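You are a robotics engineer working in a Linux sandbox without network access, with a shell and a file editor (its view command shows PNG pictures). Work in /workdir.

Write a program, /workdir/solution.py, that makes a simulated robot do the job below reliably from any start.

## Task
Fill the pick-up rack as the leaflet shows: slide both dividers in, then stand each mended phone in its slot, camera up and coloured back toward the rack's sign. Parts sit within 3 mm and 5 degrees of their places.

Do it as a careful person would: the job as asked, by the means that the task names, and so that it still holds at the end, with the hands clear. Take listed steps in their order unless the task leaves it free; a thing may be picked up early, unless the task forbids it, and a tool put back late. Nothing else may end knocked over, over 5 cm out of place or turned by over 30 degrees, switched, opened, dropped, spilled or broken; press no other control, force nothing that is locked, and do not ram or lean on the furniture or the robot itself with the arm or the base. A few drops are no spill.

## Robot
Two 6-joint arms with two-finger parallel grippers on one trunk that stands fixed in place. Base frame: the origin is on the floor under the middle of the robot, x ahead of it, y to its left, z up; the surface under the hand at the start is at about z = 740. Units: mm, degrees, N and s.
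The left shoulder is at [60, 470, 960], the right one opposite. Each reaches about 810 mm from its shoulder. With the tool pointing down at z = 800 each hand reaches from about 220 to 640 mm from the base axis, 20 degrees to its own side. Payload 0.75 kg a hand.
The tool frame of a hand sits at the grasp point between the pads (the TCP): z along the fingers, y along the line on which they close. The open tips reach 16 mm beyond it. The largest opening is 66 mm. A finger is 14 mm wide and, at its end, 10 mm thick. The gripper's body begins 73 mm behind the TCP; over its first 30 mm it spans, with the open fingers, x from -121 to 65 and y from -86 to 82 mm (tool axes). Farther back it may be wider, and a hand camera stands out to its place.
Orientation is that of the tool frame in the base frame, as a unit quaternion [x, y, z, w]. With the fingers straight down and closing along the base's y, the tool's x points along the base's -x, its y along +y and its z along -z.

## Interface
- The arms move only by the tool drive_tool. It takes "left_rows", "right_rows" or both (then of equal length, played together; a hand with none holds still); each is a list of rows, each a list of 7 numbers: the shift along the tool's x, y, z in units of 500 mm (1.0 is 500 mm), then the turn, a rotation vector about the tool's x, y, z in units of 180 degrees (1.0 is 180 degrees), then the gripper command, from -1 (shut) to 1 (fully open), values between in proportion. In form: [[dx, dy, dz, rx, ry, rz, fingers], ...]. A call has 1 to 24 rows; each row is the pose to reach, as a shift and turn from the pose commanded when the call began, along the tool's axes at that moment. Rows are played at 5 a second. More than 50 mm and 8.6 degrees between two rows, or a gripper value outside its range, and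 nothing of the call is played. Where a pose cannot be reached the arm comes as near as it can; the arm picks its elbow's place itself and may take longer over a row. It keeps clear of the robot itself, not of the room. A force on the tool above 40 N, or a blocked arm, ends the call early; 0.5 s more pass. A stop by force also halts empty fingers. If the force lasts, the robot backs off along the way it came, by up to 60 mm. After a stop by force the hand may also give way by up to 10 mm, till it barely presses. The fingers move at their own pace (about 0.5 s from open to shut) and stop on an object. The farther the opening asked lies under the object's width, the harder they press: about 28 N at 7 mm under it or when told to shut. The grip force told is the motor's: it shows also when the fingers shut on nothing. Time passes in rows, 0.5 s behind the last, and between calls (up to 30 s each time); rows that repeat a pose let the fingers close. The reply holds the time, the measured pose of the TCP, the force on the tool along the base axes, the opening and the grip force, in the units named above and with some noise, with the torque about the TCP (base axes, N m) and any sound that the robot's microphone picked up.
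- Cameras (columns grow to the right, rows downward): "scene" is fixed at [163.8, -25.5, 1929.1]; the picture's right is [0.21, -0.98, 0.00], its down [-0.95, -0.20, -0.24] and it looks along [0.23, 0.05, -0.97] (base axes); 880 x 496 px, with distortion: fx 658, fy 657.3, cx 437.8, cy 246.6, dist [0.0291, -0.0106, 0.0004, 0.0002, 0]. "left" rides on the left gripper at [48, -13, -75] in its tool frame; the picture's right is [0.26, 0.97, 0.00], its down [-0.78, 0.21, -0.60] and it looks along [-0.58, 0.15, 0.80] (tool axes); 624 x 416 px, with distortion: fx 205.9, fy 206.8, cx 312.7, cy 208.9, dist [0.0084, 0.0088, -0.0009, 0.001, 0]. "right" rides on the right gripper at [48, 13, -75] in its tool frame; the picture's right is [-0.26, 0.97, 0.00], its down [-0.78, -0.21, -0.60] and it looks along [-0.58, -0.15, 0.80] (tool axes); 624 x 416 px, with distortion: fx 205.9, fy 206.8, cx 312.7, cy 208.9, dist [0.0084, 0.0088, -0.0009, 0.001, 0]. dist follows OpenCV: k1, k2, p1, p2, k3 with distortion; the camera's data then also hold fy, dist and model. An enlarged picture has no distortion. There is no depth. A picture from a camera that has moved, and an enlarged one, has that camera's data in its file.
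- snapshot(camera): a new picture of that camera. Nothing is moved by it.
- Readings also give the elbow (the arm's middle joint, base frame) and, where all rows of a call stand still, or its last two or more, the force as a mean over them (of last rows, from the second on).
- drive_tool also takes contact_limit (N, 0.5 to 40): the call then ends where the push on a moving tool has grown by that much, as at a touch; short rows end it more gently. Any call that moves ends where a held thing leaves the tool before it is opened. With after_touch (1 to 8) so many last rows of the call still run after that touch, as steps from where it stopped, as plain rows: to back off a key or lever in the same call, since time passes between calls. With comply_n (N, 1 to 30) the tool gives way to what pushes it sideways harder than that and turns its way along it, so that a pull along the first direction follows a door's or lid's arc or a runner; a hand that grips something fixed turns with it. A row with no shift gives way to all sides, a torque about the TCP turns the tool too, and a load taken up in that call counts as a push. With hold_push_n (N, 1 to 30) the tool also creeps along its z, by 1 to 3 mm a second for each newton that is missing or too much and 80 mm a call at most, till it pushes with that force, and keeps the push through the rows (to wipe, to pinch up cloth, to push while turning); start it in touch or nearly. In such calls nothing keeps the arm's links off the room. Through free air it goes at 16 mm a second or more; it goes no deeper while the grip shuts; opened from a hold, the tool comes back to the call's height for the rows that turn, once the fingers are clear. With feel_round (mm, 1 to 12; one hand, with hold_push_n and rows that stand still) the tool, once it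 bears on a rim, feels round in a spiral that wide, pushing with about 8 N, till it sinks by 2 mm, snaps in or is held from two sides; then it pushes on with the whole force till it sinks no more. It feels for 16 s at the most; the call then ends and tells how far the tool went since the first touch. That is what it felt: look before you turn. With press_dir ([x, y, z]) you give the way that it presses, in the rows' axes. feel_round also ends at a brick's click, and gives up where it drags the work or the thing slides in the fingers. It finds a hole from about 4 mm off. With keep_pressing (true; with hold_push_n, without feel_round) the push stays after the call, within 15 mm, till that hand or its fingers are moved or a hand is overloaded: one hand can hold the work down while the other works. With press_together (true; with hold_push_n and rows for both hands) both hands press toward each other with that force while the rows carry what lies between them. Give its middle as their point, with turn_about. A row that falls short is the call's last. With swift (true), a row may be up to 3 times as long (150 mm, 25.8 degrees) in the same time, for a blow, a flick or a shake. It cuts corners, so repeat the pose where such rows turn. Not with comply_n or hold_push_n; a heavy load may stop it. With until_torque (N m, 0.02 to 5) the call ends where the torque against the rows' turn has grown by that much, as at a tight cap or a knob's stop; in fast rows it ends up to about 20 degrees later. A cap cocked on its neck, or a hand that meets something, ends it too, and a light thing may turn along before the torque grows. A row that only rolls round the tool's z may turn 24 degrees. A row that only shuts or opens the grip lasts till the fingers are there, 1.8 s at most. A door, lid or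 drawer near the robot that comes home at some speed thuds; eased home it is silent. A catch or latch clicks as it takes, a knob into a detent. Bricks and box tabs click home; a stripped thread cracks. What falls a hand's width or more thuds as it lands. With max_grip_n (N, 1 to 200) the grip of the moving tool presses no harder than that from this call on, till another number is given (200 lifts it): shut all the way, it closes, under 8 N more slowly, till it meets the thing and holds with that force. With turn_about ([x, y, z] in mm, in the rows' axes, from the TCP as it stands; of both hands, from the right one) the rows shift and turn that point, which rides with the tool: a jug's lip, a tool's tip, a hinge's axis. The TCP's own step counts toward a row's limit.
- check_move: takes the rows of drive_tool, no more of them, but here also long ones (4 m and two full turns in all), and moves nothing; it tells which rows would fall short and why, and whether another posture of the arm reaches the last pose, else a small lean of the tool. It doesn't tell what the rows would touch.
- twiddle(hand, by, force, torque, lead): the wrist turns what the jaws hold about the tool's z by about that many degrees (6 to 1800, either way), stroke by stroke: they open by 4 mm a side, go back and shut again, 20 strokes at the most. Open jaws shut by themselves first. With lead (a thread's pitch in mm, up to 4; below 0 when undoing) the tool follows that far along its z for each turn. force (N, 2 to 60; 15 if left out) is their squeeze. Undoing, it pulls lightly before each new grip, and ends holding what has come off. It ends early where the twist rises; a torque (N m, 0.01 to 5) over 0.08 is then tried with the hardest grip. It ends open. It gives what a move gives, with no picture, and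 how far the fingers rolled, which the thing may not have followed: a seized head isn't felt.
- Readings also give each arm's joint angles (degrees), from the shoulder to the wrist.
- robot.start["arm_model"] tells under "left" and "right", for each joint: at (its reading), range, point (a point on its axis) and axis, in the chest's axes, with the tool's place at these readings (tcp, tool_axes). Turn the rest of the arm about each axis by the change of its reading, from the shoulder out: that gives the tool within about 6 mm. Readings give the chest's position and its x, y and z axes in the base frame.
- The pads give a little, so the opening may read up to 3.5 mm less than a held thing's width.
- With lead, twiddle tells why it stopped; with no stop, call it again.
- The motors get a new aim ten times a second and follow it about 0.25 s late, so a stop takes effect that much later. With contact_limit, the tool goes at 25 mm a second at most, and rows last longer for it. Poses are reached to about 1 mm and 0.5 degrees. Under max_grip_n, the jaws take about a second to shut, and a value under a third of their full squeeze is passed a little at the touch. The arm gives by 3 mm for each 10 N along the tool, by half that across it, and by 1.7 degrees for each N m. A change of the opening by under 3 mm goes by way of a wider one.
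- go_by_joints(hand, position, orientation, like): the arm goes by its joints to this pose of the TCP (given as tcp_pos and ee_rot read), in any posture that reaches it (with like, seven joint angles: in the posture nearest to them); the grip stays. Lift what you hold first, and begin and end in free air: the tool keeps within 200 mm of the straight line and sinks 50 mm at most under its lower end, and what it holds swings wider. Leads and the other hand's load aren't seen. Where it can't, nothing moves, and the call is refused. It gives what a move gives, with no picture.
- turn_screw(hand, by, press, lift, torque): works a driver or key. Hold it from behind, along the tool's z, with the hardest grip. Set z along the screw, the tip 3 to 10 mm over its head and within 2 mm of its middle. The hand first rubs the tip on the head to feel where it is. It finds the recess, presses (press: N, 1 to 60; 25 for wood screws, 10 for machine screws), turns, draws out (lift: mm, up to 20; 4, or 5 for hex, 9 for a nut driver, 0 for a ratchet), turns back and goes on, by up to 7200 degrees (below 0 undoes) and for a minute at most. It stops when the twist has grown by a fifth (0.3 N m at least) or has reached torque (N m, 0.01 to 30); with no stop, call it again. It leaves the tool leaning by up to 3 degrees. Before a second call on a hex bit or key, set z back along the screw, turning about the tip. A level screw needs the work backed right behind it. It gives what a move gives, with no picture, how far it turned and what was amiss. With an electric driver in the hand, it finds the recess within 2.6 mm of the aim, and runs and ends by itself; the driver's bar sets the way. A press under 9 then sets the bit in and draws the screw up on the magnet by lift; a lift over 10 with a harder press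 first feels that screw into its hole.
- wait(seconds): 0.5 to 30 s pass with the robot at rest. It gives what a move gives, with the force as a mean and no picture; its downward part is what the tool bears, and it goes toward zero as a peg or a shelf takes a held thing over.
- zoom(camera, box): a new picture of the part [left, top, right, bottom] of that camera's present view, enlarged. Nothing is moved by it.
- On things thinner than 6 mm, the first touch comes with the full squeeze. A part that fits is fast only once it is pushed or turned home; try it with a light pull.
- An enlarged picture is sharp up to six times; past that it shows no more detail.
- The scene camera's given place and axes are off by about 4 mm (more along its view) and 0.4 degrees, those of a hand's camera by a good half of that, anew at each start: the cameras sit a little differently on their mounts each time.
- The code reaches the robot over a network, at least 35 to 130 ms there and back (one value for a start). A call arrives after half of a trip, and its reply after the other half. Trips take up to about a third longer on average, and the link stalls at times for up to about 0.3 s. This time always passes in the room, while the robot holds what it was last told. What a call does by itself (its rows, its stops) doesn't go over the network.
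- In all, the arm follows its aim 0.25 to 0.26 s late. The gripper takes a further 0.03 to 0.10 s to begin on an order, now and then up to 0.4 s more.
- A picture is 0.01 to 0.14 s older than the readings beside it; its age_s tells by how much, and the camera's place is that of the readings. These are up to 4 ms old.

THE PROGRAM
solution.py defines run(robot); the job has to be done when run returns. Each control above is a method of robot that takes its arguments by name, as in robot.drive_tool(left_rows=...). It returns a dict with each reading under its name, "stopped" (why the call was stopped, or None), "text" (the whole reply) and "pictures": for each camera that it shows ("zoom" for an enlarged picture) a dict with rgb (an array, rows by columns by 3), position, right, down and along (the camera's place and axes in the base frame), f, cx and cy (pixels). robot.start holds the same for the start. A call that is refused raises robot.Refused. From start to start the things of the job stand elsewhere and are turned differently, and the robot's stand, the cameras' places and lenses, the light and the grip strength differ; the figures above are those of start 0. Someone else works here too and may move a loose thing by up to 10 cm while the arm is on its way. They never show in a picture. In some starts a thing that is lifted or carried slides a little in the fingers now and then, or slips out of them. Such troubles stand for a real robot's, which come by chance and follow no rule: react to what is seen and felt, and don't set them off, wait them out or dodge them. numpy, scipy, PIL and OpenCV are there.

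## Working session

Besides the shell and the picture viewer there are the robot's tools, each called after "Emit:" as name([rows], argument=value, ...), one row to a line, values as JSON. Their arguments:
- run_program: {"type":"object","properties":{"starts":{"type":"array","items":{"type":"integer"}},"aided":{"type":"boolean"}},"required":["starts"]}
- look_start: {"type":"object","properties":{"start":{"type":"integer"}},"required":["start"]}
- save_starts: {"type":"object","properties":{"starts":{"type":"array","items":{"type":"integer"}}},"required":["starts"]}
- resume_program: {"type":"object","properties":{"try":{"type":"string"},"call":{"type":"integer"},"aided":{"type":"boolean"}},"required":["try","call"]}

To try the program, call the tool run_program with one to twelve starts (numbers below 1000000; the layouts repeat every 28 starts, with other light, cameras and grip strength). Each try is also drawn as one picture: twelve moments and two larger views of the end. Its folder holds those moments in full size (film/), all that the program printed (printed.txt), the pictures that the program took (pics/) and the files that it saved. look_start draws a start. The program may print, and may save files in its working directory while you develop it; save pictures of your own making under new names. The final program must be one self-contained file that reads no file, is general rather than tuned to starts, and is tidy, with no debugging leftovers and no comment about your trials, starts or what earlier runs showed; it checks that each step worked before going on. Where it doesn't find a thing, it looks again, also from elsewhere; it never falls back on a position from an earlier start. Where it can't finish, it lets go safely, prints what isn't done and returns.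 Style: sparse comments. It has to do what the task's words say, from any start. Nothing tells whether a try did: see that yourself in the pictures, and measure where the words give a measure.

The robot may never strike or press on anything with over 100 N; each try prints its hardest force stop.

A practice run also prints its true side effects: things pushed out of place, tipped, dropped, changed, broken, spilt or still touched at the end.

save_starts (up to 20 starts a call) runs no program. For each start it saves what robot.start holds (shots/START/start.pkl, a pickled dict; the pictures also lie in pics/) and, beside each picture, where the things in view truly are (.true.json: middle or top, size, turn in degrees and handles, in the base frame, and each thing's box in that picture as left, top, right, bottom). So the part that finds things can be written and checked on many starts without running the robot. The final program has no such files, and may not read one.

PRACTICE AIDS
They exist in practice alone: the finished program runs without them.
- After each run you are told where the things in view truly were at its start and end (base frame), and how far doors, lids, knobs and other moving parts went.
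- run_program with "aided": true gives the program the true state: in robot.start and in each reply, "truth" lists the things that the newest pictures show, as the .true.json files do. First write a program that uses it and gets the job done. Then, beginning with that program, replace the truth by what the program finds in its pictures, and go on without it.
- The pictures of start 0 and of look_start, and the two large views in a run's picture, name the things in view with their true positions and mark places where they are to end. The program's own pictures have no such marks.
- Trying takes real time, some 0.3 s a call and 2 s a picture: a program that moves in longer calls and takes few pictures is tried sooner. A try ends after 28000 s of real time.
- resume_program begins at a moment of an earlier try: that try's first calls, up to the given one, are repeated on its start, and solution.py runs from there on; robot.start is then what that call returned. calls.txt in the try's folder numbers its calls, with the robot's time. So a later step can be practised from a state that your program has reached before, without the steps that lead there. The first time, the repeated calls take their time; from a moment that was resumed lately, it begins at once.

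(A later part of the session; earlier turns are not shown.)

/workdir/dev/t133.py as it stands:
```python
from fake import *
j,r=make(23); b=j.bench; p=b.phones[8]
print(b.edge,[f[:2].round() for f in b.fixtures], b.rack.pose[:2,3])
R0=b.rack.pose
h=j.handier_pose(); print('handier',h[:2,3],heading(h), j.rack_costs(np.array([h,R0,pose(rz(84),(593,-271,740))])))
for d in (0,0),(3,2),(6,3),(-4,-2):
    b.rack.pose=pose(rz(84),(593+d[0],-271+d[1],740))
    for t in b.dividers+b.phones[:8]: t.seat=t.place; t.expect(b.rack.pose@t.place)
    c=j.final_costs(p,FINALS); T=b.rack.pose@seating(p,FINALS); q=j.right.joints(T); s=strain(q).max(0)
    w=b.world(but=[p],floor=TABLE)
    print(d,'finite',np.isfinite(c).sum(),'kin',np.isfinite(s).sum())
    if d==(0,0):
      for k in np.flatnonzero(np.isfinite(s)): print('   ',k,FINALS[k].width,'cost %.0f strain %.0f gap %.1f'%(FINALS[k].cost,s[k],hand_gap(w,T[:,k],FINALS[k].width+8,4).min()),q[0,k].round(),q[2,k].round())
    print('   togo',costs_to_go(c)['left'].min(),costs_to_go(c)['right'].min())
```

```bash
cd /workdir/dev; sed -n 260,560p p9_job.py
```

```text
    def plan_drag(self, arm, thing):
        """Where the fingertips press on a phone and where they take it, or None."""
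        def usable(presses, way, most):
            q = arm.joints(np.array([pose(p=p) @ T[presses] for p in [*way, way[-1] + [0, 0, 40]]]))
            cost = strain(q).max(0) + abs(PRESS_OPTIONS[presses]) @ [0.15, 0.06, 0, 0.1]
            order = np.argsort(cost)[:min(most, np.isfinite(cost).sum())]
            return presses[order][arm_gap(world, arm, q[:, order], 0).min(0) > 0] if len(order) else order

        world, T = self.bench.world(but=[thing], floor=TABLE - 30), thing.pose @ upper_face(thing.pose) @ PRESSES
        at_hand = usable(np.arange(len(T)), np.zeros((1, 3)), 1500)
        for move in self.drag_moves(arm, thing, world) if len(at_hand) else ():
            for press in usable(at_hand, np.linspace(0 * move, move, 5), 150):
                return T[press], move
        return None

    def drag(self, thing):
        """Presses shut fingertips on a phone that is far off or hemmed in and draws it clear; False if it cannot."""
        arm = min(self.arms, key=lambda arm: np.linalg.norm(thing.pose[:3, 3] - SHOULDER[arm.side]))
        plan, planned = self.plan_drag(arm, thing), thing.pose
        if plan is None:
            return False
        T, move = plan
        self.park(self.other(arm))
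        arm.opening, thing.misses = 0, []
        self.go(arm, shift(z=40) @ T)
        self.look(arm, thing)
        T = shift(*(thing.pose - planned)[:3, 3]) @ T
        thing.expect(None)
        # Led by this much at the shoulder alone, the soft arm presses straight down with a few newtons.
        path = arm.joints(np.array([pose(p=p) @ T for p in np.linspace(0 * move, move, 20)])) + [0, 1.3, 0, 0, 0, 0]
        try:
            for height in 20, 6:
                self.rig.line(arm, shift(z=height) @ T, 0.3, free=False)
            if not self.rig.drive(arm, path[:1], 0.15, free=False):
                self.rig.drive(arm, path, 0.15, free=False)
        finally:
            self.rig.line(arm, shift(z=45) @ arm.tool(), 0.3, free=False)
        return True

    def in_the_air(self):
        """Many poses of a load over the table, and the place that is best for it."""
        P = np.array([pose(R) for R in Rotation.random(3000, self.rng).as_matrix()])
        middle = np.array([self.bench.edge[0] + 200, 0, 880])
        P[:, :3, 3] = middle + self.rng.uniform([-70, -120, 0], [90, 160, 170], (3000, 3))
        return P, middle

    def show(self, arm):
        """Holds a phone's back up to the scene camera to tell which end has the lenses."""
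        self.park(self.other(arm))
        thing, P, world = arm.load, self.in_the_air()[0], self.bench.world([self.other(arm)])
        q = arm.joints(P @ arm.grasp.G)
        eye = unit(self.rig.cameras["scene"].T[:3, 3] - P[:, :3, 3])
        best = cheapest(strain(q) + duration(q, arm.q) / 20 + 15 * (1 - (P[:, :3, 2] * eye).sum(1)),
                        lambda k: arm_gap(world, arm, q[k], OPEN, arm.grasp, thing) > 30)
        if best is None:
            raise Trouble(f"no way to show the {thing.name}")
        self.go(arm, arm.tool(q[best]))
        self.inspect_load(arm)
        thing.expect(arm.load_pose(), ROUGH)
        view, fit = self.bench.from_above(thing)
        turn = thing.weigh_ends(camera_end(view, fit.M))
        arm.seized, arm.grasp = turn @ arm.seized, arm.grasp._replace(G=turn @ arm.grasp.G)
        thing.end += 0.4

    def meeting(self, giver, taker, grasp):
        """A pose of the load over the table that both hands reach with ease, or None."""
        (P, middle), world = self.in_the_air(), self.bench.world()
        for scale in 1, 0.5, 0:
            q = [arm.joints(np.array([P @ G, P @ G @ shift(z=-STANDOFF)]))
                 for arm, G in ((giver, giver.grasp.G), (taker, grasp.G))]
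            cost = strain(q[0]).max(0) + strain(q[1]).max(0) + duration(q[0][0], giver.q) / 12
            cost += np.linalg.norm((P[:, :3, 3] - middle) / [70, 150, 50], axis=1)
            best = np.argsort(cost)[:80]
            gap = np.minimum(arm_gap(world, giver, q[0][:, best], OPEN, giver.grasp, giver.load),
                             arm_gap(world, taker, q[1][:, best], OPEN)).min(0)
            a, b = (bone_points(arm.bones(angles[0, best])) for arm, angles in zip((giver, taker), q))
            gap = np.minimum(gap, np.linalg.norm(a[:, :, None] - b[:, None], axis=3).min((1, 2)) - 2 * BONE)
            cost = cost[best] + np.where(gap > 20, np.clip(50 - gap, 0, 50) / 8, np.inf)
            P = P[best[np.argsort(cost)[:min(10, np.isfinite(cost).sum())]]]
            if not len(P) or not scale:
                return P[0] if len(P) else None
            steps = self.rng.normal(size=(60, 6)) * scale * [25, 25, 25, 10, 10, 10]
            P = np.concatenate([P] + [P @ twist(step) for step in steps])


# ---------------------------------------------------------------- the job


def entry(thing):
    """How far over its seat a thing is just clear of the rack."""
    if thing.solid is DIVIDER:
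        return STEPS[0] - GROOVE_FLOOR
    row = SLOT_Y.index(thing.place[1, 3])
    return STEPS[row] - SLOT_FLOORS[row]


def seating(thing, grasps):
    """The tool's poses over a slot and on its way back, in the rack's frame."""
    seated = thing.place @ np.array([grasp.G for grasp in grasps])
    return np.array([shift(z=z) @ seated for z in (0, entry(thing), entry(thing) + 25)] + [seated @ shift(z=-35)])


def crowding(world, T, grasp, least=-1.5):
    gap = hand_gap(world, T, grasp.width + 8, 4).min()
    return max(7 - gap, 0) + 5 * max(2 - gap, 0) if gap > least else np.inf


class Job(Hands):
    slid, setbacks = np.zeros(3), 0

    def final_costs(self, thing, grasps, least=-1.5):
        """What it costs the right hand to seat a thing with each of these grasps."""
        world, T = self.bench.world(but=[thing], floor=TABLE), self.rack.pose @ seating(thing, grasps)
        cost = strain(self.right.joints(T)).max(0)
        for k in np.flatnonzero(np.isfinite(cost)):
            cost[k] += crowding(world, T[:, k], grasps[k], least)
        return cost

    def rack_costs(self, poses):
        """How hard the awkward slots are to fill, for each of these poses of the empty rack."""
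        pieces, total = list(RACK.corners), 0
        for thing in sum(self.steps(), []):
            grasps = DIVIDER_GRASPS if thing.solid is DIVIDER else FINALS
            T, world = seating(thing, grasps), Solid(pieces)
            cost = np.array([grasp.cost + crowding(world, T[:, k], grasp) for k, grasp in enumerate(grasps)])
            if thing.solid is DIVIDER and thing.pose is not None and self.bench.loose(thing):
                picks = [[thing.pose @ grasp.G @ shift(z=-back) for grasp in grasps] for back in (0, STANDOFF)]
                cost += strain(self.right.joints(np.array(picks))).max(0).clip(0, 120)
            T, cost = T[:, cost < cost.min() + 60], cost[cost < cost.min() + 60]
            total += (cost + strain(self.right.joints(poses[:, None, None] @ T)).max(1)).min(1).clip(8, 120) - 8
            pieces.append(apply(thing.place, thing.block))
        return total

    def handier_pose(self):
        """A pose for the empty rack close to where it stood, if its slots or the phones are much easier to reach."""
        out = unit((self.rack.pose[:3, 3] - SHOULDER["right"]) * [1, 1, 0])
        offsets = [np.zeros(2)] + [r * (rz(angle) @ out)[:2] for r in (15, 30, 44) for angle in range(0, 360, 30)]
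        totals = np.array([self.slid] + [[*offset, turn] for offset in offsets for turn in np.linspace(-25, 25, 9)])
        P = np.array([shift(x, y) @ self.rack.pose @ pose(rz(turn)) for x, y, turn in totals - self.slid])
        world = self.bench.world(but=[self.rack] + self.bench.riders(self.rack), floor=TABLE - 30)
        points = apply(P, self.rack.hull_points)
        gap, inset = world.distance(points).min(1), (points[..., :2] - self.bench.edge).min((1, 2))
        cost = self.rack_costs(P) + (np.hypot(*totals.T[:2]) / 24) ** 3 + abs(totals[:, 2] / 15) ** 3
        for phone in self.bench.phones:
            if self.hemmed_in(phone, False):
                cost += (170 - np.linalg.norm(points - phone.pose[:3, 3], axis=2).min(1)).clip(0) / 1.2
        cost[(gap < min(gap[0], 15)) | (inset < min(inset[0], 0))] = np.inf
        return P[cost.argmin()] if cost.min() < cost[0] - 12 else None

    def draw_rack_near(self):
        """Slides the rack by the top of its back wall, but only while it holds no phone."""
        goal = None if any(phone.seat is not None for phone in self.bench.phones) else self.handier_pose()
        if goal is None:
            return
        arm, wall = self.right, Thing("rack's back wall", WALL, "rack")
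        ends = np.array([self.rack.pose, goal]) @ WALL_PLACE
        T = ends[:, None] @ np.array([grasp.G for grasp in WALL_GRASPS])
        q, world = arm.joints(np.vstack([T, T @ shift(z=-STANDOFF)])), self.bench.world(but=[self.rack])
        best = cheapest(strain(q).max(0) + abs(q[1] - q[0]).max(1) / 10 + [grasp.cost for grasp in WALL_GRASPS],
                        lambda k: arm_gap(world, arm, q[::2, k], 30).min() > 10)
        if best is None:
            return

        def look():
            self.look(arm, self.rack, 0.45)
            wall.expect(self.rack.pose @ WALL_PLACE)

        grasp, step = WALL_GRASPS[best], planar_step(self.rack.pose, goal)
        self.park(self.left)
        arm.opening = grasp.opening
        self.go(arm, T[0, best] @ shift(z=-STANDOFF))
        look()
        self.close_on(arm, wall, grasp, look)
        before = self.rack.pose
        try:
            self.rig.line(arm, shift(z=1) @ shift(*step[:2]) @ before @ pose(rz(step[2])) @ inv(before) @ arm.tool(),
                          0.15, free=False)
        finally:
            self.rack.pose = levelled(arm.tool() @ inv(arm.grasp.G) @ inv(WALL_PLACE))
            self.slid = self.slid + planar_step(before, self.rack.pose)
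            self.let_go(arm, grasp.opening, 60)
        self.recover()

    def choose_grasp(self, thing, keep=None):
        """The arm and grasp that make for the easiest way from where a thing lies to its place."""
        divider = thing.solid is DIVIDER
        grasps = DIVIDER_GRASPS if divider else top_grasps(thing.pose)
        to_go = None if divider else costs_to_go(self.final_costs(thing, FINALS))
        G = np.array([grasp.G for grasp in grasps]).reshape(-1, 4, 4)
        T, options = thing.pose @ G, []
        own = np.array([grasp.cost for grasp in grasps]) + thing.miss_costs(T)
        own += self.final_costs(thing, grasps) if divider else self.ground_costs(T, bite(G))
        for arm in [self.right] if divider else self.arms:
            q = arm.joints(np.array([T, T @ shift(z=-STANDOFF)]))
            cost = strain(q).max(0) + own + (0 if divider else (to_go[arm.side] + TAKE_COSTS).min())
            if keep:
                cost += np.minimum(abs(q[0] - keep[1]).max(1) / 6, 6) if arm is keep[0] else 6
            options += [(cost[k], arm, grasps[k], q[:, k]) for k in np.flatnonzero(np.isfinite(cost))]
        world, best = self.bench.world(but=[thing], floor=TABLE - 30), (np.inf, None, None)
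        for cost, arm, grasp, q in sorted(options, key=lambda option: option[0]):
            if cost >= best[0]:
                break
            gap = arm_gap(world, arm, q, grasp.opening).min()
            if gap < 0.5 and arm_gap(world, arm, q, grasp.opening, spare=0).min() < (-3 if keep else -6):
                continue
            cost += max(8 - gap, 0) / 1.5 + 3 * max(2 - gap, 0)
            if not divider and cost < best[0]:
                rest = to_go[arm.side] - (to_go[arm.side] + TAKE_COSTS).min()
                cost += (meeting_costs(grasp, cost + rest + TAKE_COSTS < best[0]) + rest).min()
            if cost < best[0]:
                best = cost, arm, grasp
        if best[0] == np.inf and (divider or to_go["left"].min() == np.inf):
            raise Trouble(f"no way to take the {thing.name} to its place")
        return best[1:]

    def go_beside(self, thing):
        """Takes the right hand's camera to where it sees the side of a divider."""
        others = [apply(inv(thing.pose), t.pose[:3, 3]) for t in self.bench.resting(thing) if t.solid is DIVIDER]
        sides = [-np.sign(p[0]) for p in others if np.linalg.norm(p) < 70] or [1, -1]

        def wanted(q, C):
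            across = unit(apply(inv(thing.pose), C[:, :3, 3]))[:, 0]
            return 20 * np.clip(0.6 - np.max([side * across for side in sides], 0), 0, 1)

        self.go_to_view(self.right, thing.points().mean(0), 240, wanted)

    def go_in_front(self, aside):
        """Takes the right hand's camera to where it sees the phones' backs, with the rack across the picture."""
        middle = self.rack.pose @ shift(z=95)

        def wanted(q, C):
            C = inv(middle) @ C
            return 12 * np.linalg.norm(unit(C[:, :3, 3]) - [aside, -0.5, 0.85], axis=1) + 6 * abs(C[:, 0, 1])

        self.go_to_view(self.right, middle[:3, 3], 255, wanted)

    def view_divider(self, thing):
        """Tells its high end from its low end."""
        self.go_beside(thing)
        view = self.bench.zoom("right", thing.points(), 30)
        fit = max((self.bench.fit(thing, view, thing.pose @ pose(rz(flip)), np.diag(STANDING)) for flip in (0, 180)),
                  key=lambda fit: fit.quality)
        if fit.quality < 0.45:
            raise Trouble(f"the {thing.name} is not where it was")
        self.bench.note(thing, view, fit)

    def sight(self, arm, thing, grasp):
        try:
            view, fit = self.look(arm, thing)
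        except Trouble:
            thing.misses.append(thing.pose @ grasp.G)
            thing.blanks.append(thing.pose)
            raise
        thing.blanks = []
        if thing.solid is PHONE:
            thing.weigh_ends(camera_end(view, fit.M))

    def pick(self, thing):
        if thing.solid is DIVIDER:
            self.view_divider(thing)
        else:
            self.bench.survey_ground(self.bench.overview())
        keep = None
        for _ in range(4):
            arm, grasp = self.choose_grasp(thing, keep)
            if thing.solid is PHONE and (arm is None or len(thing.misses) > 3) and self.drag(thing):
                return
            if arm is None:
                raise Trouble(f"the {thing.name} is out of reach")
            T = thing.pose @ grasp.G @ shift(z=-STANDOFF)
            distance, angle = apart(arm.tool(), T)
            if keep and distance < 25 and angle < 15:
                break
            self.park(self.other(arm))
            arm.opening = grasp.opening
            if thing.misses and not keep and thing.solid is PHONE:
                self.go_to_view(arm, thing.pose[:3, 3], 190, lambda q, C: 8 * C[:, 2, 2])
            else:
                self.go(arm, T)
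            self.sight(arm, thing, grasp)
            keep = arm, arm.joints(thing.pose @ grasp.G)
        else:
            raise Trouble(f"no steady view of the {thing.name}")
        thing.home = thing.pose if thing.home is None else thing.home
        self.close_on(arm, thing, grasp, lambda: self.look(arm, thing, 0.5))
        self.rig.line(arm, shift(z=45) @ arm.tool(), 0.4, free=False)
        self.inspect_load(arm)

    def hand_over(self, giver):
        taker, thing = self.other(giver), giver.load
        self.park(taker)
        for _ in range(3):
            to_go = costs_to_go(self.final_costs(thing, FINALS))[giver.side]
            cost = meeting_costs(giver.grasp, np.isfinite(to_go)) + to_go
            plans = ((TAKES[k], self.meeting(giver, taker, TAKES[k])) for k in np.argsort(cost)[:8] if cost[k] < np.inf)
            grasp, P = next((plan for plan in plans if plan[1] is not None), (None, None))
            if grasp is None:
                raise Trouble(f"no way to pass the {thing.name} on")
            planned = giver.grasp.G
            self.go(giver, P @ planned)
            self.inspect_load(giver)
```

```bash
cd /workdir/dev; sed -n 560,890p p9_job.py
```

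```text
            self.inspect_load(giver)
            if apart(planned, giver.grasp.G)[0] < 8:
                break
        thing.expect(giver.load_pose(), np.array([4, 4, 4, 2, 2, 2.0]))
        taker.opening = grasp.opening
        self.go(taker, thing.pose @ grasp.G @ shift(z=-STANDOFF))
        self.look(taker, thing, 0.45)
        self.close_on(taker, thing, grasp, lambda: self.look(taker, thing, 0.45))
        self.let_go(giver, giver.grasp.opening, STANDOFF)
        self.inspect_load(taker)

    def over(self, thing, offset, lean=0.0):
        """The tool's pose that holds the load so far off its seat, in the rack's axes, leaning toward the sign."""
        return self.rack.pose @ shift(*offset) @ thing.place @ pose(rx(lean)) @ self.right.grasp.G

    def foot_error(self, thing, T):
        """How far the ends of the load's foot are from where this pose of the tool would have them."""
        foot = np.array([[0, -52, 0], [0, 52, 0]] if thing.solid is DIVIDER else [[-22, -62.5, 0], [22, -62.5, 0]])
        foot = apply(inv(self.right.grasp.G), foot)
        return (apply(self.right.tool(), foot) - apply(T, foot)) @ self.rack.pose[:3, :3]

    def hover(self, thing, T, tolerance, free):
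        self.rig.settle(self.right, T, lambda: abs(self.foot_error(thing, T) / tolerance).max(), shift(z=11) @ T,
                        0.3, free)

    def lower(self, thing, T, patience):
        """One step down; False if the load bears on something. Long steps against a rim would tip the rack."""
        self.rig.line(self.right, T, 0.25, free=False)
        short = self.foot_error(thing, T)[:, 2].mean() - patience
        return short < (2.5 if self.right.upward_force > max(self.right.drags) + 3 else 7.5)

    def insert(self, thing):
        arm, rim, divider = self.right, entry(thing), thing.solid is DIVIDER
        self.park(self.left)
        self.go(arm, self.over(thing, (0, 0, rim + 25)))
        for attempt, (across, along) in enumerate(((0, 0), (0, 1.5), (1.5, 1), (-1.5, 2), (0, 3))):
            self.inspect_load(arm)
            self.look(arm, self.rack, 0.4)
            if self.final_costs(thing, [arm.grasp], -4)[0] == np.inf:
                arm.grasp = arm.grasp._replace(final=False)
                return
            if divider:
                # It clears the back wall, then rides down it, leaning so that its toe clears the front wall.
                lean = 2.5 + along
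                steps = [self.over(thing, (across, -3 - along, rim + z), lean) for z in (6, -10, -18)]
                steps += [self.over(thing, (0, 2 + along, z), lean) for z in (52, 33, 26, 18)]
                steps.append(self.over(thing, (0, 0, 6), 1))
            else:
                steps = [self.over(thing, (0, across, z)) for z in (rim + 8, rim - 8, rim - 16)]
                steps.append(self.over(thing, (0, 0, 6)))
            self.hover(thing, steps[0], [0.9, 2.2, 3.5] if divider else [3, 1.2, 3.5], True)
            if all(self.lower(thing, step, attempt / 2) for step in steps[1:]):
                return self.seat(thing)
            self.rig.line(arm, shift(z=17) @ steps[0], 0.3, free=False)
        arm.grasp = arm.grasp._replace(final=not divider)
        raise Trouble(f"the {thing.name} does not go in")

    def seat(self, thing, by_sight=True):
        """Sets the load down in the middle of its slot, lets go and measures how it stands."""
        arm, phone = self.right, thing.solid is PHONE

        def error():
            return self.foot_error(thing, self.over(thing, (0, 0, 0))).mean(0)

        for attempt in range(4 if phone else 1):
            if phone:
                if by_sight:
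                    self.inspect_load(arm, free=False)
                    self.look(arm, self.rack, 0.36)
                    if (abs(error()[:2]) > [14, 7]).any():
                        raise Trouble(f"the {thing.name} seems to be beside its slot")
                if attempt and abs(error() / [0.9, 1.3, 4]).max() < 1 + 0.3 * attempt:
                    break
                self.hover(thing, self.over(thing, (0, 0, 5)), [0.9, 1.5, 4], False)
            self.rig.line(arm, self.over(thing, (0, 0, -2.5)), 0.2, free=False)
        if error()[2] > 8:
            raise Trouble(f"the {thing.name} does not go home")
        thing.seat = inv(self.rack.pose) @ arm.load_pose()
        thing.expect(arm.load_pose())
        self.let_go(arm, self.release_opening(thing, arm.grasp), 45)
        self.review(thing)

    def release_opening(self, thing, grasp):
        """An opening that leaves the fingers about as much room outside as inside."""
        world, T = self.bench.world(but=[thing], floor=TABLE), thing.pose @ grasp.G
        extra = max(e for e in (10, 14, 18) if e == 10 or hand_gap(world, T, grasp.width + e, 0) > e / 2 - 2.5)
        return min(grasp.width + extra, OPEN)

    def check(self, thing, view):
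        """A thing's pose in the rack, by a picture in which the rack has just been measured; None if it is unseen."""
        home = self.rack.pose @ thing.place
        if thing.solid is DIVIDER:
            fit = self.bench.fit(thing, view, home, np.diag([0.6, 1.2, 2, 0.6, 0.8, 0.4]))
        else:
            # A phone either stands upright or has tipped over against one wall of its slot.
            foot = home @ shift(np.clip((thing.seat - thing.place)[0, 3], -10, 10), -62.5)
            fit, *tipped = (self.bench.fit(thing, view, foot @ pose(rx(lean), (0, 0, -0.3 * lean)) @ shift(y=62.5),
                                           spread((shift(y=-62.5), [3.5, 0.3, 1.2, 0.2 + abs(lean) / 5, 0.6, 0.2])))
                            for lean in (0, 5, -5))
            fit = max([fit] + [f for f in tipped if f.quality > fit.quality + 0.08], key=lambda f: f.quality)
        return inv(self.rack.pose) @ view.T @ fit.M if fit.quality > 0.55 else None

    def rack_views(self, thing):
        """Pictures in which the rack has been measured, each from another side."""
        for aside in 0, 0.4, -0.4:
            if thing.solid is DIVIDER:
                self.go_beside(thing)
            else:
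                self.go_in_front(aside)
            yield self.look(self.right, self.rack, 0.45)[0]
            if thing.solid is PHONE and not aside:
                for arm in self.arms:
                    self.park(arm)
                yield from filter(None, [self.bench.survey_rack()])

    def review(self, thing):
        """Measures a thing in the rack, and the phones that a hand may have brushed, till two sightings agree."""
        def gap(pair):
            return np.dot(apart(*pair), [1, 0.4])

        thing.checked = False
        sightings = {t: [t.seat] * t.checked for t in self.bench.riders(self.rack) if t is thing or t.solid is PHONE}
        unseen = set(sightings)
        for view in self.rack_views(thing):
            for each, seats in list(sightings.items()):
                seat = self.check(each, view)
                if seat is not None:
                    seats.append(seat)
                    unseen.discard(each)
                    pair = min(combinations(seats, 2), key=gap, default=(seat, seat))
                    each.seat = between(*pair, 0.5) if gap(pair) < 3 else seat
                    each.expect(self.rack.pose @ each.seat)
                    if len(seats) > 1 and gap(pair) < 1.7:
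                        del sightings[each]
            if not sightings:
                break
        for each in self.bench.riders(self.rack):
            if each is thing or each.solid is PHONE:
                each.checked = each not in unseen
        if not thing.checked:
            thing.pose = thing.seat = None
            raise Trouble(f"the {thing.name} does not stand in its slot")

    def straighten(self, thing):
        """Takes hold of a thing in its slot, shifts it by what it was seen to be off and sets it down again."""
        arm, grasps = self.right, DIVIDER_GRASPS if thing.solid is DIVIDER else TAKES[len(RELAYS):]
        cost = self.final_costs(thing, grasps) + [grasp.cost for grasp in grasps]
        if cost.min() == np.inf:
            raise Trouble(f"no room to take the {thing.name} again")
        T = thing.pose @ np.array([grasp.G for grasp in grasps])
        grasp = grasps[np.argmin(cost + thing.miss_costs(T) + duration(arm.joints(T), arm.q) / 4)]
        grasp = grasp._replace(opening=self.release_opening(thing, grasp))
        self.park(self.left)
        arm.opening = grasp.opening
        self.go(arm, thing.pose @ grasp.G @ shift(z=-50))
        self.close_on(arm, thing, grasp, lambda: self.look(arm, thing, 0.45))
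        self.rig.line(arm, shift(z=5) @ arm.tool(), 0.25, free=False)
        self.seat(thing, by_sight=False)

    def place(self, thing):
        """Does whatever is left to do, from wherever the thing is."""
        again, phone = 0, thing.solid is PHONE
        for _ in range(16):
            holder = self.bench.holder(thing)
            if holder and (holder.askew > 1 or not phone and not holder.grasp.final):
                self.put_back(holder)
                self.recover()
            elif holder and phone and thing.end < 1:
                self.show(holder)
            elif holder is self.right and holder.grasp.final:
                self.insert(thing)
            elif holder:
                self.hand_over(holder)
            elif thing.pose is None:
                self.search(thing)
            elif thing.seat is None:
                self.pick(thing)
            elif not thing.checked:
                self.review(thing)
            elif thing.in_place(2.1 + 0.2 * again if phone else 3, 3.5):
                return
            else:
                again += 1
                self.straighten(thing)
        raise Trouble(f"the {thing.name} does not come to its place")

    def fetch(self, thing):
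        """Moves a phone to where it can still be reached when its turn comes."""
        for _ in range(14):
            if self.bench.holder(thing):
                self.put_back(self.bench.holder(thing))
            elif thing.pose is None:
                self.search(thing)
            elif self.hemmed_in(thing, True):
                self.pick(thing)
            else:
                return

    def search(self, thing):
        """Looks for a thing on the table, then with the hands' cameras. Once handled, it may be face down or seated."""
        def found(camera):
            top, sides = self.bench.overview(camera), 1 + (thing.solid is PHONE and thing.home is not None)
            return any(self.bench.find(thing, top, face_down=side) for side in range(sides))

        for arm in self.arms:
            self.park(arm)
        if found("scene"):
            return
        if thing.home is not None and not thing.sought:
            thing.seat, thing.pose, thing.sought = thing.place, self.rack.pose @ thing.place, True
            return self.review(thing)
        for arm, side in (self.right, -1), (self.left, 1):
            for x, y in () if arm.load else ((480, 120), (480, 400)):
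                self.go_to_view(arm, np.array([x, side * y, TABLE]), 330, lambda q, C: 10 * C[:, 2, 2])
                if found(arm.side):
                    return
        thing.blanks = []
        raise Trouble(f"the {thing.name} is not to be seen")

    def back_off(self):
        """Draws a load straight out of the rack, and empty fingers straight back from what they are near."""
        for arm in sorted(self.arms, key=lambda arm: arm.load is not None):
            try:
                if arm.load:
                    rise = self.over(arm.load, (0, 0, entry(arm.load) + 25))[:3, 3] - arm.tool()[:3, 3]
                    if arm is self.right and np.linalg.norm(rise[:2]) < 80 and rise[2] > 5:
                        self.rig.line(arm, shift(z=rise[2]) @ arm.tool(), 0.3, free=False)
                elif arm_gap(self.bench.world([self.other(arm)]), arm, arm.q, arm.width) < 15:
                    self.let_go(arm, min(max(arm.opening, arm.width + 10, 18), OPEN), 50)
            except Trouble as trouble:
                print(f"Backing off another way: {trouble}.")
            self.park(arm)

    def recover(self):
        self.back_off()
        self.bench.survey()

    def persist(self, step, *things):
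        for attempt in range(6):
            try:
                if attempt:
                    self.recover()
                return step(*things)
            except (Trouble, ValueError) as trouble:
                if attempt == 5:
                    raise Trouble(trouble)
                print(f"Trying again: {trouble}.")

    def calibrate_on_best(self, arm):
        bright = [t for t in self.bench.resting() if t.solid is PHONE and t.colour != "black"]
        if arm is self.right and self.rack.pose is not None:
            self.calibrate(arm, self.rack, 300)
        elif bright:
            handy = [400, SHOULDER[arm.side][1] / 2]
            self.calibrate(arm, min(bright, key=lambda t: np.linalg.norm(t.pose[:2, 3] - handy)), 210)
        else:
            raise Trouble("no phone is to be seen")

    def prepare(self):
        for arm in self.right, self.left:
            self.rig.anchor(arm)
            self.park(arm, TABLE + 120)
        self.bench.survey()

    def steps(self):
        """The leaflet's steps; within each, what stands farthest comes first."""
        def reach(thing):
            return np.linalg.norm((self.rack.pose @ thing.place)[:2, 3] - SHOULDER["right"][:2])

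        return [sorted(step, key=reach, reverse=True) for step in [self.bench.dividers] + self.bench.rows]

    def do_step(self, number):
        def undone():
            return [t for t in self.steps()[number] if not t.in_place(2.4 if t.solid is PHONE else 3, 4)]

        if undone():
            self.attempt(self.draw_rack_near)
            for phone in self.bench.phones:
                if not phone.fetched and self.hemmed_in(phone, True):
                    phone.fetched = True
                    self.attempt(self.fetch, phone)
        for thing in undone():
            self.attempt(self.place, thing)

    def work(self):
        self.persist(self.prepare)
        for arm in self.right, self.left:
            self.persist(self.calibrate_on_best, arm)
        self.persist(self.bench.survey)
        if self.rack.pose is None:
            self.persist(self.search, self.rack)
        for number in 3 * [0, 1, 2, 3]:
            for _ in range(3):
                self.do_step(number)
            if not all(divider.checked for divider in self.bench.dividers):
                raise Trouble("the dividers are not in")

    def attempt(self, step, *things):
        try:
            self.persist(step, *things)
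        except Trouble as trouble:
            self.setbacks += 1
            if self.setbacks > 4:
                raise
            print(f"Leaving it for now: {trouble}.")
            self.leave()

    def leave(self):
        """Empties the hands and takes them clear."""
        try:
            self.persist(self.empty_hands)
        except Trouble as trouble:
            print(f"The hands are not clear: {trouble}.")

    def empty_hands(self):
        self.back_off()
        for arm in self.arms:
            if arm.load:
                self.put_back(arm)
                self.recover()


def run(robot):
    job = Job(robot)
    try:
        job.work()
    except Trouble as trouble:
        print(f"Giving up: {trouble}.")
    job.leave()
    undone = [thing.name for thing in job.bench.dividers + job.bench.phones if not thing.in_place()]
    print("Not in place: " + ", ".join(undone) + "." if undone else "The rack is filled.")
```

```bash
cd /workdir/dev; cat p2_things.py p3_arm.py fake.py; cat endchk.py; head -c 1500 r033.txt
```

```text
# ---------------------------------------------------------------- the things

TABLE = 740.0
LEAFLET = (("white", "blue", "orange"), ("green", "pink", "black"), ("red", "yellow", "purple"))
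COLOURS = {
    "white": (227, 222, 210), "blue": (66, 108, 198), "orange": (250, 148, 72),
    "green": (72, 150, 90), "pink": (220, 150, 175), "black": (56, 55, 54),
    "red": (202, 55, 61), "yellow": (246, 224, 76), "purple": (118, 74, 168),
    "divider": (128, 84, 52), "finger": (30, 30, 30), "rack": (190, 186, 118), "table": (95, 130, 104),
    "printer": (64, 71, 72), "screen": (35, 35, 37),
}
# A phone's lenses stand out toward the sign, so its body belongs a little behind the middle of its slot.
SLOT_X, SLOT_Y, GROOVE_X = (-83.4, 0.0, 83.4), (40.3, 0.3, -39.7), 41.7
STEPS, SLOT_FLOORS, GROOVE_FLOOR = (93.0, 82.2, 64.3, 46.3), (44.0, 26.0, 8.0), 8.0


def levelled(T):
    """The pose on the table that is nearest to this pose of the rack."""
    return pose(rz(heading(T)), [*apply(T, [0, 0, 50])[:2], TABLE])


def rack_solid():
    """Origin on the table under its middle; y points from the sign to the back."""
    foot, wide = 3.5, 58.3
    end = [(-wide, foot), (-wide, 50.1), (40.1, 97), (wide, 97), (wide, foot)]
    pieces = [prism(end, -129, -122.7), prism(end, 122.7, 129), box(-128, 128, -57, 57, foot, 8),
              box(-128, 128, -wide + 0.01, -54.9, foot, STEPS[3] - 2.7),
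              box(-128, 128, 54.9, wide - 0.01, foot, STEPS[0] - 2.7)]
    for a, b in (-122.7, -44), (-39.4, 39.4), (44, 122.7):
        for (c, d), top in zip(((46.1, wide), (6.1, 33.9), (-33.9, -6.1), (-wide, -46.1)), STEPS):
            pieces.append(np.vstack([box(a, b, c, d, foot, top - 2.7),
                                     box(a + 1.25, b - 1.25, c + 2.25, d - 2.25, top - 1, top)]))
    return Solid(pieces)


def phone_solid(wide=29.4, long=62.5, thick=3.5, radius=8.8):
    """Origin in its middle; y points to the camera end, z out of the coloured back."""
    arc = np.radians(np.linspace(0, 90, 5))
    return Solid([np.array([(sx * (wide + radius * (np.cos(a) - 1)), sy * (long + radius * (np.sin(a) - 1)), z)
                            for a in arc for sx in (-1, 1) for sy in (-1, 1) for z in (-thick, thick)])])


def divider_solid(low=56.6, knee=24.0, long=52.5, high=104.0):
    """Origin in the middle of its foot; y points to the high end."""
    outline = [(-long, 0), (-long, low), (knee, high), (long - 6, high), (long, high - 6), (long, 0)]
    return Solid([prism(outline, -1.5, 1.5)])


def fingers_solid(opening, grow=0.0, tip=(-1.5, 8.45, 0, 2, 16.2), root=(-22.3, 20.9, 5.45, 27.9, -45)):
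    levels = [tip[:4] + (tip[4] + grow,), root, root[:4] + (-70,)]
    return Solid([np.array([(x, side * (opening / 2 + y), z) for x0, x1, y0, y1, z in levels
                            for x in (x0 - grow, x1 + grow) for y in (y0 - grow, y1 + grow)]) for side in (-1, 1)])


RACK, PHONE, DIVIDER = rack_solid(), phone_solid(), divider_solid()
WALL, WALL_PLACE = Solid([box(-122, 122, -6.1, 6.1, -11, 0)]), shift(0, 52.2, STEPS[0])


# ---------------------------------------------------------------- arm geometry

SIDES = ("left", "right")
SHOULDER = {"left": np.array([60.0, 470, 960]), "right": np.array([60.0, -470, 960])}
MIRROR = {"left": np.array([-1, 1, 1, -1, 1, -1]), "right": np.ones(6)}
UPPER, FORE, HAND, BEND = 305.94, 300.0, 199.7, 11.31


def turns(axis, angles):
    a = np.radians(angles)
    i, j = (axis + 1) % 3, (axis + 2) % 3
    R = np.zeros(np.shape(a) + (3, 3))
    R[..., axis, axis] = 1
    R[..., i, i] = R[..., j, j] = np.cos(a)
    R[..., j, i], R[..., i, j] = np.sin(a), -np.sin(a)
    return R


def links(side, q):
    """Elbow, wrist and tool pose for rows of six joint angles."""
    base = turns(2, q[..., 0])
    elbow = SHOULDER[side] + UPPER * (base @ turns(1, q[..., 1] + BEND))[..., 2]
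    fore = base @ turns(1, q[..., 1] + q[..., 2])
    wrist = elbow + FORE * fore[..., 2]
    T = np.zeros(q.shape[:-1] + (4, 4))
    T[..., :3, :3] = fore @ turns(2, q[..., 3]) @ turns(1, q[..., 4]) @ turns(2, q[..., 5])
    T[..., :3, 3] = wrist + HAND * T[..., :3, 2]
    T[..., 3, 3] = 1
    return elbow, wrist, T


def forward(side, q):
    return links(side, q)[2]


def inverse(side, T):
    """Joint angles with the wrist bent forward; out of reach, the elbow comes out straight."""
    w = T[..., :3, 3] - HAND * T[..., :3, 2] - SHOULDER[side]
    d = np.linalg.norm(w, axis=-1)
    elbow = np.arccos(np.clip((d * d - UPPER ** 2 - FORE ** 2) / (2 * UPPER * FORE), -1, 1))
    lean = np.arccos(w[..., 2] / d) - np.arctan2(FORE * np.sin(elbow), UPPER + FORE * np.cos(elbow))
    swing = np.arctan2(w[..., 1], w[..., 0])
    fore = turns(2, np.degrees(swing)) @ turns(1, np.degrees(lean + elbow))
    M = fore.swapaxes(-1, -2) @ T[..., :3, :3]
    q = [swing, lean, elbow, np.arctan2(M[..., 1, 2], M[..., 0, 2]), np.arccos(np.clip(M[..., 2, 2], -1, 1)),
         np.arctan2(M[..., 2, 1], -M[..., 2, 0])]
    return np.degrees(np.stack(q, -1)) + [0, -BEND, BEND, 0, 0, 0]


LOWEST, HIGHEST = np.array([-120, -95, 24, -168, 14, -169]), np.array([120, 68, 165, 168, 121, 169])
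OPEN, PAD_X, TIP = 66.0, 3.5, 16.2
RAILS = [np.array([(x, y, z) for y, xs in ((0, (-38, 33)), (end, (-22, 22))) for x in xs for z in (-100, -73)])
         for end in (-82, 82)]
BODY = [box(33, 66, -29, 29, -97, -69), box(-41, 33, -24, 24, -130, -83), box(-120, -41, -32, 32, -140, -90),
        box(-38, 38, -42, 42, -165, -130)]
Hand = namedtuple("Hand", "solid fingers body")


@lru_cache(None)
def hand_model(opening):
    levels = (PAD_X - 6, PAD_X + 6, 3.5, TIP), (-27, 27, 28, -46), (-24, 24, 29, -73)
    tips, roots = ([np.array([(level[i], side * (opening / 2 + k * level[2]), level[3])
                              for i in (0, 1) for k in (0, 1) for level in pair]) for side in (-1, 1)]
                   for pair in (levels[:2], levels[1:]))
    body = [lattice(piece, 30) for piece in roots + BODY] + [lattice(piece, (12, 40, 30)) for piece in RAILS]
    return Hand(Solid(tips + roots + RAILS + BODY), np.vstack([lattice(piece, (20, 30, 9)) for piece in tips]),
                np.vstack(body))


def strain(q):
    """How awkward postures are; infinite beyond the joints' ranges."""
    room = np.minimum(q - LOWEST, HIGHEST - q)
    cost = (np.clip(1 - room / [20, 9, 36, 25, 16, 25], 0, 1) ** 2) @ [3, 5, 50, 3, 4, 3]
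    return np.where((room >= 0).all(-1), cost, np.inf)
"""Kinematic stand-in: perfect arms, perfect looks."""
from dv import *
import S, json, glob, pickle
def truth(s):
    T={}
    for f in sorted(glob.glob(f'/workdir/shots/{s}/pics/*.true.json')):
        for t in json.load(open(f))['things']: T[t['name'],tuple(t.get('centre',()))]=t
    return list(T.values())
class Fake:
    class Refused(Exception): pass
    def __init__(s,n):
        s.start=pickle.load(open(f'/workdir/shots/{n}/start.pkl','rb')); s.state={k:v for k,v in s.start.items() if k!='pictures'}; s.state['stopped']=None; s.rows=0; s.calls=0
        s.T={h:pose(Rotation.from_quat(s.start[h+'_ee_rot']).as_matrix(),s.start[h+'_tcp_pos']) for h in SIDES}
    def drive_tool(s,**k):
        for h in SIDES:
            rows=k.get(h+'_rows')
            if rows:
                R=np.array(rows)[:,:6]*([500]*3+[180]*3); P=[np.eye(4)]+[twist(r) for r in R]
                assert len(rows)<=24
                for a,b in zip(P,P[1:]):
                    d=apart(a,b); assert d[0]<50 and d[1]<8.6,d
                s.T[h]=s.T[h]@P[-1]; s.rows+=len(rows); s.calls+=1
                s.state[h+'_tcp_pos']=s.T[h][:3,3]; s.state[h+'_ee_rot']=Rotation.from_matrix(s.T[h][:3,:3]).as_quat()
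                s.state[h+'_joint angles']=np.insert(inverse(h,s.T[h])*MIRROR[h],2,0)
                s.state[h+'_gripper_width']=max((rows[-1][6]+1)*33,s.held.get(h,0) if rows[-1][6]<-0.9 else 0)
        return s.state
    def go_by_joints(s,hand,position,orientation,like): s.T[hand]=pose(Rotation.from_quat(orientation).as_matrix(),position); return s.state
    held={}
def make(n,rng=None):
    r=Fake(n); j=Job(r); b=j.bench; tr=truth(n)
    for a in j.arms: a.lag[:]=0; j.rig.anchor(a); a.learn_lag=lambda *x:None
    b.rack.expect(truth_rack(tr))
    for t in b.phones:
        try: P,tilt=truth_phone(tr,t.colour)
        except IndexError: continue
        if tilt>1:
            e=[x for x in tr if x['name']==t.colour+' mended phone'][0]; dz=e['foot_top_z'][1]-e['foot_top_z'][0]-8
            P=P@pose(rx(tilt) if abs(dz-125*np.sin(np.radians(tilt)))<abs(dz-59*np.sin(np.radians(tilt))) else ry(tilt))
        t.expect(P)
    D=[pose(rz(t['yaw']),[*t['centre'][:2],744]) for t in tr if t['name']=='rack divider']
    for t,T,x in zip(b.dividers,D,(-GROOVE_X,GROOVE_X)): t.expect(T); t.place=shift(x,0,GROOVE_FLOOR)
    v=View(r.start['pictures']['scene']); v.image*=TopView(v).white_balance(); top=TopView(v)
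    b.survey_table(top); b.survey_printer(top)
    b.overview=lambda *a:None; b.survey_ground=lambda t:None; j.look=lambda *a,**k:(None,SimpleNamespace(M=None)); S.camera_end=lambda *a:2; j.inspect_load=lambda *a,**k:None; j.go_beside=lambda t:None; b.note=lambda *a:None; j.view_divider=lambda t:None; j.review=lambda t:(j.go_in_front(0),setattr(t,"seat",t.place),setattr(t,"checked",True),t.expect(b.rack.pose@t.place))
    co=j.close_on
    def close_on(arm,thing,grasp,look): r.held[arm.side]=grasp.width; co(arm,thing,grasp,look)
    j.close_on=close_on
    return j,r
import numpy as np, re, sys
def check(line):
    it=re.findall(r'(pick-up rack|rack divider|\w+ mended phone) middle \[([^\]]*)\], turned (-?[\d.]+)',line)
    r=[i for i in it if i[0]=='pick-up rack'][0]; c=np.array(eval(r[1])); a0=float(r[2])
    L=(("white","blue","orange"),("green","pink","black"),("red","yellow","purple"))
    want={k+' mended phone':(x,y,z) for row,y,z in zip(L,(40,0,-40),(846,828,810)) for k,x in zip(row,(-83.4,0,83.4))}
    out=[]
    a=np.radians(a0); R=np.array([[np.cos(a),np.sin(a)],[-np.sin(a),np.cos(a)]])
    for n,p,y in it:
        if n=='pick-up rack': continue
        p=np.array(eval(p)); q=np.r_[R@(p-c)[:2],p[2]]
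        w=want.get(n) or (np.sign(q[0])*41.7,0,800)
        out.append((np.linalg.norm(q-w),n.split()[0],np.round(q-w,1),(float(y)-a0+180)%360-180))
    w=max(out,key=lambda o:o[0]); return 'n=%d worst %.1f mm %s %s; worst turn %.0f'%(len(out),w[0],w[1],w[2],max(abs(o[3]) for o in out))
for l in open(sys.argv[1]):
    if l.strip(): print(l.split(':')[0],check(l))
26: pick-up rack middle [575.0, -308.0, 788.0], turned -104.0 degrees; rack divider middle [585.0, -267.0, 800.0], turned -104.0 degrees; rack divider middle [565.0, -348.0, 800.0], turned -104.0 degrees; white mended phone middle [632.0, -238.0, 846.0], turned -104.0 degrees; blue mended phone middle [615.0, -319.0, 846.0], turned -104.0 degrees; orange mended phone middle [592.0, -398.0, 846.0], turned -104.0 degrees; green mended phone middle [594.0, -228.0, 828.0], turned -104.0 degrees; pink mended phone middle [574.0, -307.0, 828.0], turned -104.0 degrees; black mended phone middle [555.0, -388.0, 828.0], turned -104.0 degrees; red mended phone middle [556.0, -216.0, 810.0], turned -104.0 degrees; yellow mended phone middle [536.0, -299.0, 810.0], turned -104.0 degrees; purple mended phone middle [515.0, -380.0, 810.0], turned -104.0
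27: pick-up rack middle [565.0, -411.0, 788.0], turned -160.0 degrees; rack divider middle [525.0, -425.0, 800.0], turned -160.0 degrees; rack divider middle [605.0, -397.0, 800.0], turned -160.0 degrees; white mended phone middle [658.0, -423.0, 846.0], turned -161.0 degrees; blue mended phone middle [577.0, -450.0, 846.0], turned -161.0 degrees; orange mended phone middle [498.0, -477.0, 846.0], turned -161.0 degrees; green mended phone middle [643.0, -382.0, 828.0], turned -160.0 degrees; pink mended phone middle [564.0, -413.0, 828.0], turned -160.0 degrees; black mended phone middle [486.0, -440.0, 828.0], turned -160.0 degrees; red me
```

```bash
cd /workdir/dev; time python3 t133.py; ls ../runs | tail -14; grep -n -E '^ > (fetch|drag|draw|put_back|straighten)|^[A-Z]|STOPPED' ../runs/036_start2823/dbg.txt | cut -c1-150 | head -40
```

```text
[ 302.5 -422.5] [array([[ 782., -278.,  740.],
       [ 782.,  165.,  740.]]), array([[585., 413., 740.],
       [585., 413., 817.]])] [ 632. -257.]
handier [ 590.77 -272.35] 83.0 [111.87 625.69 134.21]
(0, 0) finite 1 kin 28
    66 8.0 cost 4 strain 27 gap -5.5 [13. 58. 44. 41. 69. 97.] [ 13.  55.  34.  38.  79. 106.]
    67 8.0 cost 4 strain 33 gap -5.5 [ 13.  58.  42.  40.  70. -82.] [ 13.  56.  31.  38.  81. -73.]
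    68 8.0 cost 7 strain 31 gap -3.6 [13. 57. 43. 40. 70. 98.] [ 13.  55.  31.  38.  81. 107.]
    69 8.0 cost 7 strain 39 gap -3.5 [ 13.  57.  42.  40.  71. -81.] [ 13.  56.  28.  38.  82. -72.]
    70 8.0 cost 12 strain 34 gap -3.5 [13. 57. 43. 40. 71. 98.] [ 13.  55.  30.  38.  82. 107.]
    71 8.0 cost 12 strain 42 gap -1.0 [ 13.  57.  41.  40.  71. -81.] [ 13.  56.  27.  38.  83. -71.]
    72 8.0 cost 5 strain 9 gap -5.5 [10. 57. 50. 53. 67. 86.] [10. 52. 45. 50. 74. 96.]
    73 8.0 cost 5 strain 11 gap -7.5 [ 10.  57.  49.  53.  67. -92.] [ 10.  52.  43.  50.  74. -83.]
    74 8.0 cost 8 strain 11 gap -5.5 [10. 56. 50. 53. 68. 87.] [10. 51. 43. 50. 75. 97.]
    75 8.0 cost 8 strain 13 gap -5.5 [ 10.  56.  49.  52.  68. -92.] [ 10.  52.  42.  49.  75. -82.]
    76 8.0 cost 13 strain 11 gap -5.5 [10. 56. 50. 53. 68. 88.] [10. 51. 43. 50. 75. 97.]
    77 8.0 cost 13 strain 14 gap -5.5 [ 10.  56.  49.  52.  68. -91.] [ 10.  52.  41.  49.  76. -81.]
    78 8.0 cost 6 strain 3 gap -8.9 [ 8. 58. 54. 65. 68. 77.] [ 8. 51. 51. 62. 72. 86.]
    79 8.0 cost 6 strain 4 gap -7.5 [   8.   58.   53.   65.   68. -103.] [  8.  51.  50.  62.  72. -93.]
    80 8.0 cost 9 strain 4 gap -5.5 [ 8. 57. 54. 65. 68. 77.] [ 8. 51. 50. 62. 73. 87.]
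    81 8.0 cost 9 strain 4 gap -7.5 [   8.   57.   53.   65.   68. -102.] [  8.  51.  49.  62.  73. -92.]
    82 8.0 cost 14 strain 4 gap -5.5 [ 8. 57. 54. 65. 68. 78.] [ 8. 51. 50. 62. 73. 87.]
    83 8.0 cost 14 strain 5 gap -7.5 [   8.   57.   53.   65.   68. -101.] [  8.  51.  49.  61.  73. -92.]
    84 8.0 cost 7 strain 1 gap -8.9 [ 6. 61. 55. 76. 71. 68.] [ 6. 53. 55. 74. 73. 77.]
    85 8.0 cost 7 strain 1 gap -7.5 [   6.   61.   55.   76.   71. -111.] [   6.   53.   54.   74.   73. -102.]
    86 8.0 cost 10 strain 1 gap -8.9 [ 6. 60. 55. 76. 71. 69.] [ 6. 52. 55. 74. 73. 78.]
    87 8.0 cost 10 strain 1 gap -7.5 [   6.   60.   55.   76.   71. -110.] [   6.   52.   54.   73.   74. -101.]
    88 8.0 cost 15 strain 1 gap -8.9 [ 6. 60. 55. 76. 71. 69.] [ 6. 52. 54. 73. 74. 78.]
    89 8.0 cost 15 strain 1 gap -7.5 [   6.   59.   55.   76.   71. -110.] [   6.   52.   54.   73.   74. -101.]
    90 59.0 cost 24 strain 0 gap -7.4 [  33.   46.   67.  -38.   41. -117.] [  33.   40.   61.  -32.   51. -127.]
    91 59.0 cost 24 strain 0 gap -6.4 [ 33.  46.  65. -37.  42.  61.] [ 33.  41.  59. -31.  52.  52.]
    92 59.0 cost 23 strain 7 gap -3.5 [  31.   49.   56.  -22.   53. -133.] [  31.   46.   47.  -20.   64. -138.]
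    93 59.0 cost 23 strain 11 gap -5.4 [ 31.  50.  53. -22.  54.  46.] [ 31.  47.  43. -19.  66.  41.]
   togo 65.17154859187211 85.17154859187211
(3, 2) finite 0 kin 26
   togo inf inf
(6, 3) finite 0 kin 23
   togo inf inf
(-4, -2) finite 1 kin 28
   togo 53.18542115283551 73.18542115283552
034_start2820
034_start2821
036_start2822
036_start2823
036_start2824
036_start2825
036_start2826
036_start2827
036_start2828
036_start2829
036_start2830
036_start2837
036_start2844
036_start2848
92: > draw_rack_near 86 t 99.9
221: > draw_rack_near 182 t 239.1
524: > draw_rack_near 395 t 534.6
810: > draw_rack_near 560 t 798.2
812:Trying again: no way to take the purple phone to its place.
819:Trying again: no way to take the purple phone to its place.
826:Trying again: no way to take the purple phone to its place.
833:Trying again: no way to take the purple phone to its place.
840:Trying again: no way to take the purple phone to its place.
847:Leaving it for now: no way to take the purple phone to its place.
884:  STOPPED 624 stopped in row 3 (right hand): the force on the tool passed its limit at 40 N (the readings are from after the stop); the commanded 
1054: > draw_rack_near 693 t 978.6
1056:Trying again: no way to take the purple phone to its place.
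1061:Trying again: no way to take the purple phone to its place.
1066:Trying again: no way to take the purple phone to its place.
1071:Trying again: no way to take the purple phone to its place.
1076:Trying again: no way to take the purple phone to its place.
1081:Leaving it for now: no way to take the purple phone to its place.
1082: > draw_rack_near 714 t 978.6
1084:Trying again: no way to take the purple phone to its place.
1089:Trying again: no way to take the purple phone to its place.
1094:Trying again: no way to take the purple phone to its place.
1099:Trying again: no way to take the purple phone to its place.
1104:Trying again: no way to take the purple phone to its place.
1109:Leaving it for now: no way to take the purple phone to its place.
1110: > draw_rack_near 735 t 978.6
1112:Trying again: no way to take the purple phone to its place.
1117:Trying again: no way to take the purple phone to its place.
1122:Trying again: no way to take the purple phone to its place.
1127:Trying again: no way to take the purple phone to its place.
1132:Trying again: no way to take the purple phone to its place.
1137:Leaving it for now: no way to take the purple phone to its place.
1138: > draw_rack_near 756 t 978.6
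1140:Trying again: no way to take the purple phone to its place.
1145:Trying again: no way to take the purple phone to its place.
1150:Trying again: no way to take the purple phone to its place.
1155:Trying again: no way to take the purple phone to its place.
1160:Trying again: no way to take the purple phone to its place.
1165:Giving up: no way to take the purple phone to its place.
1166:Not in place: purple phone.
real	0m5.473s
user	0m5.562s
sys	0m0.312s
```

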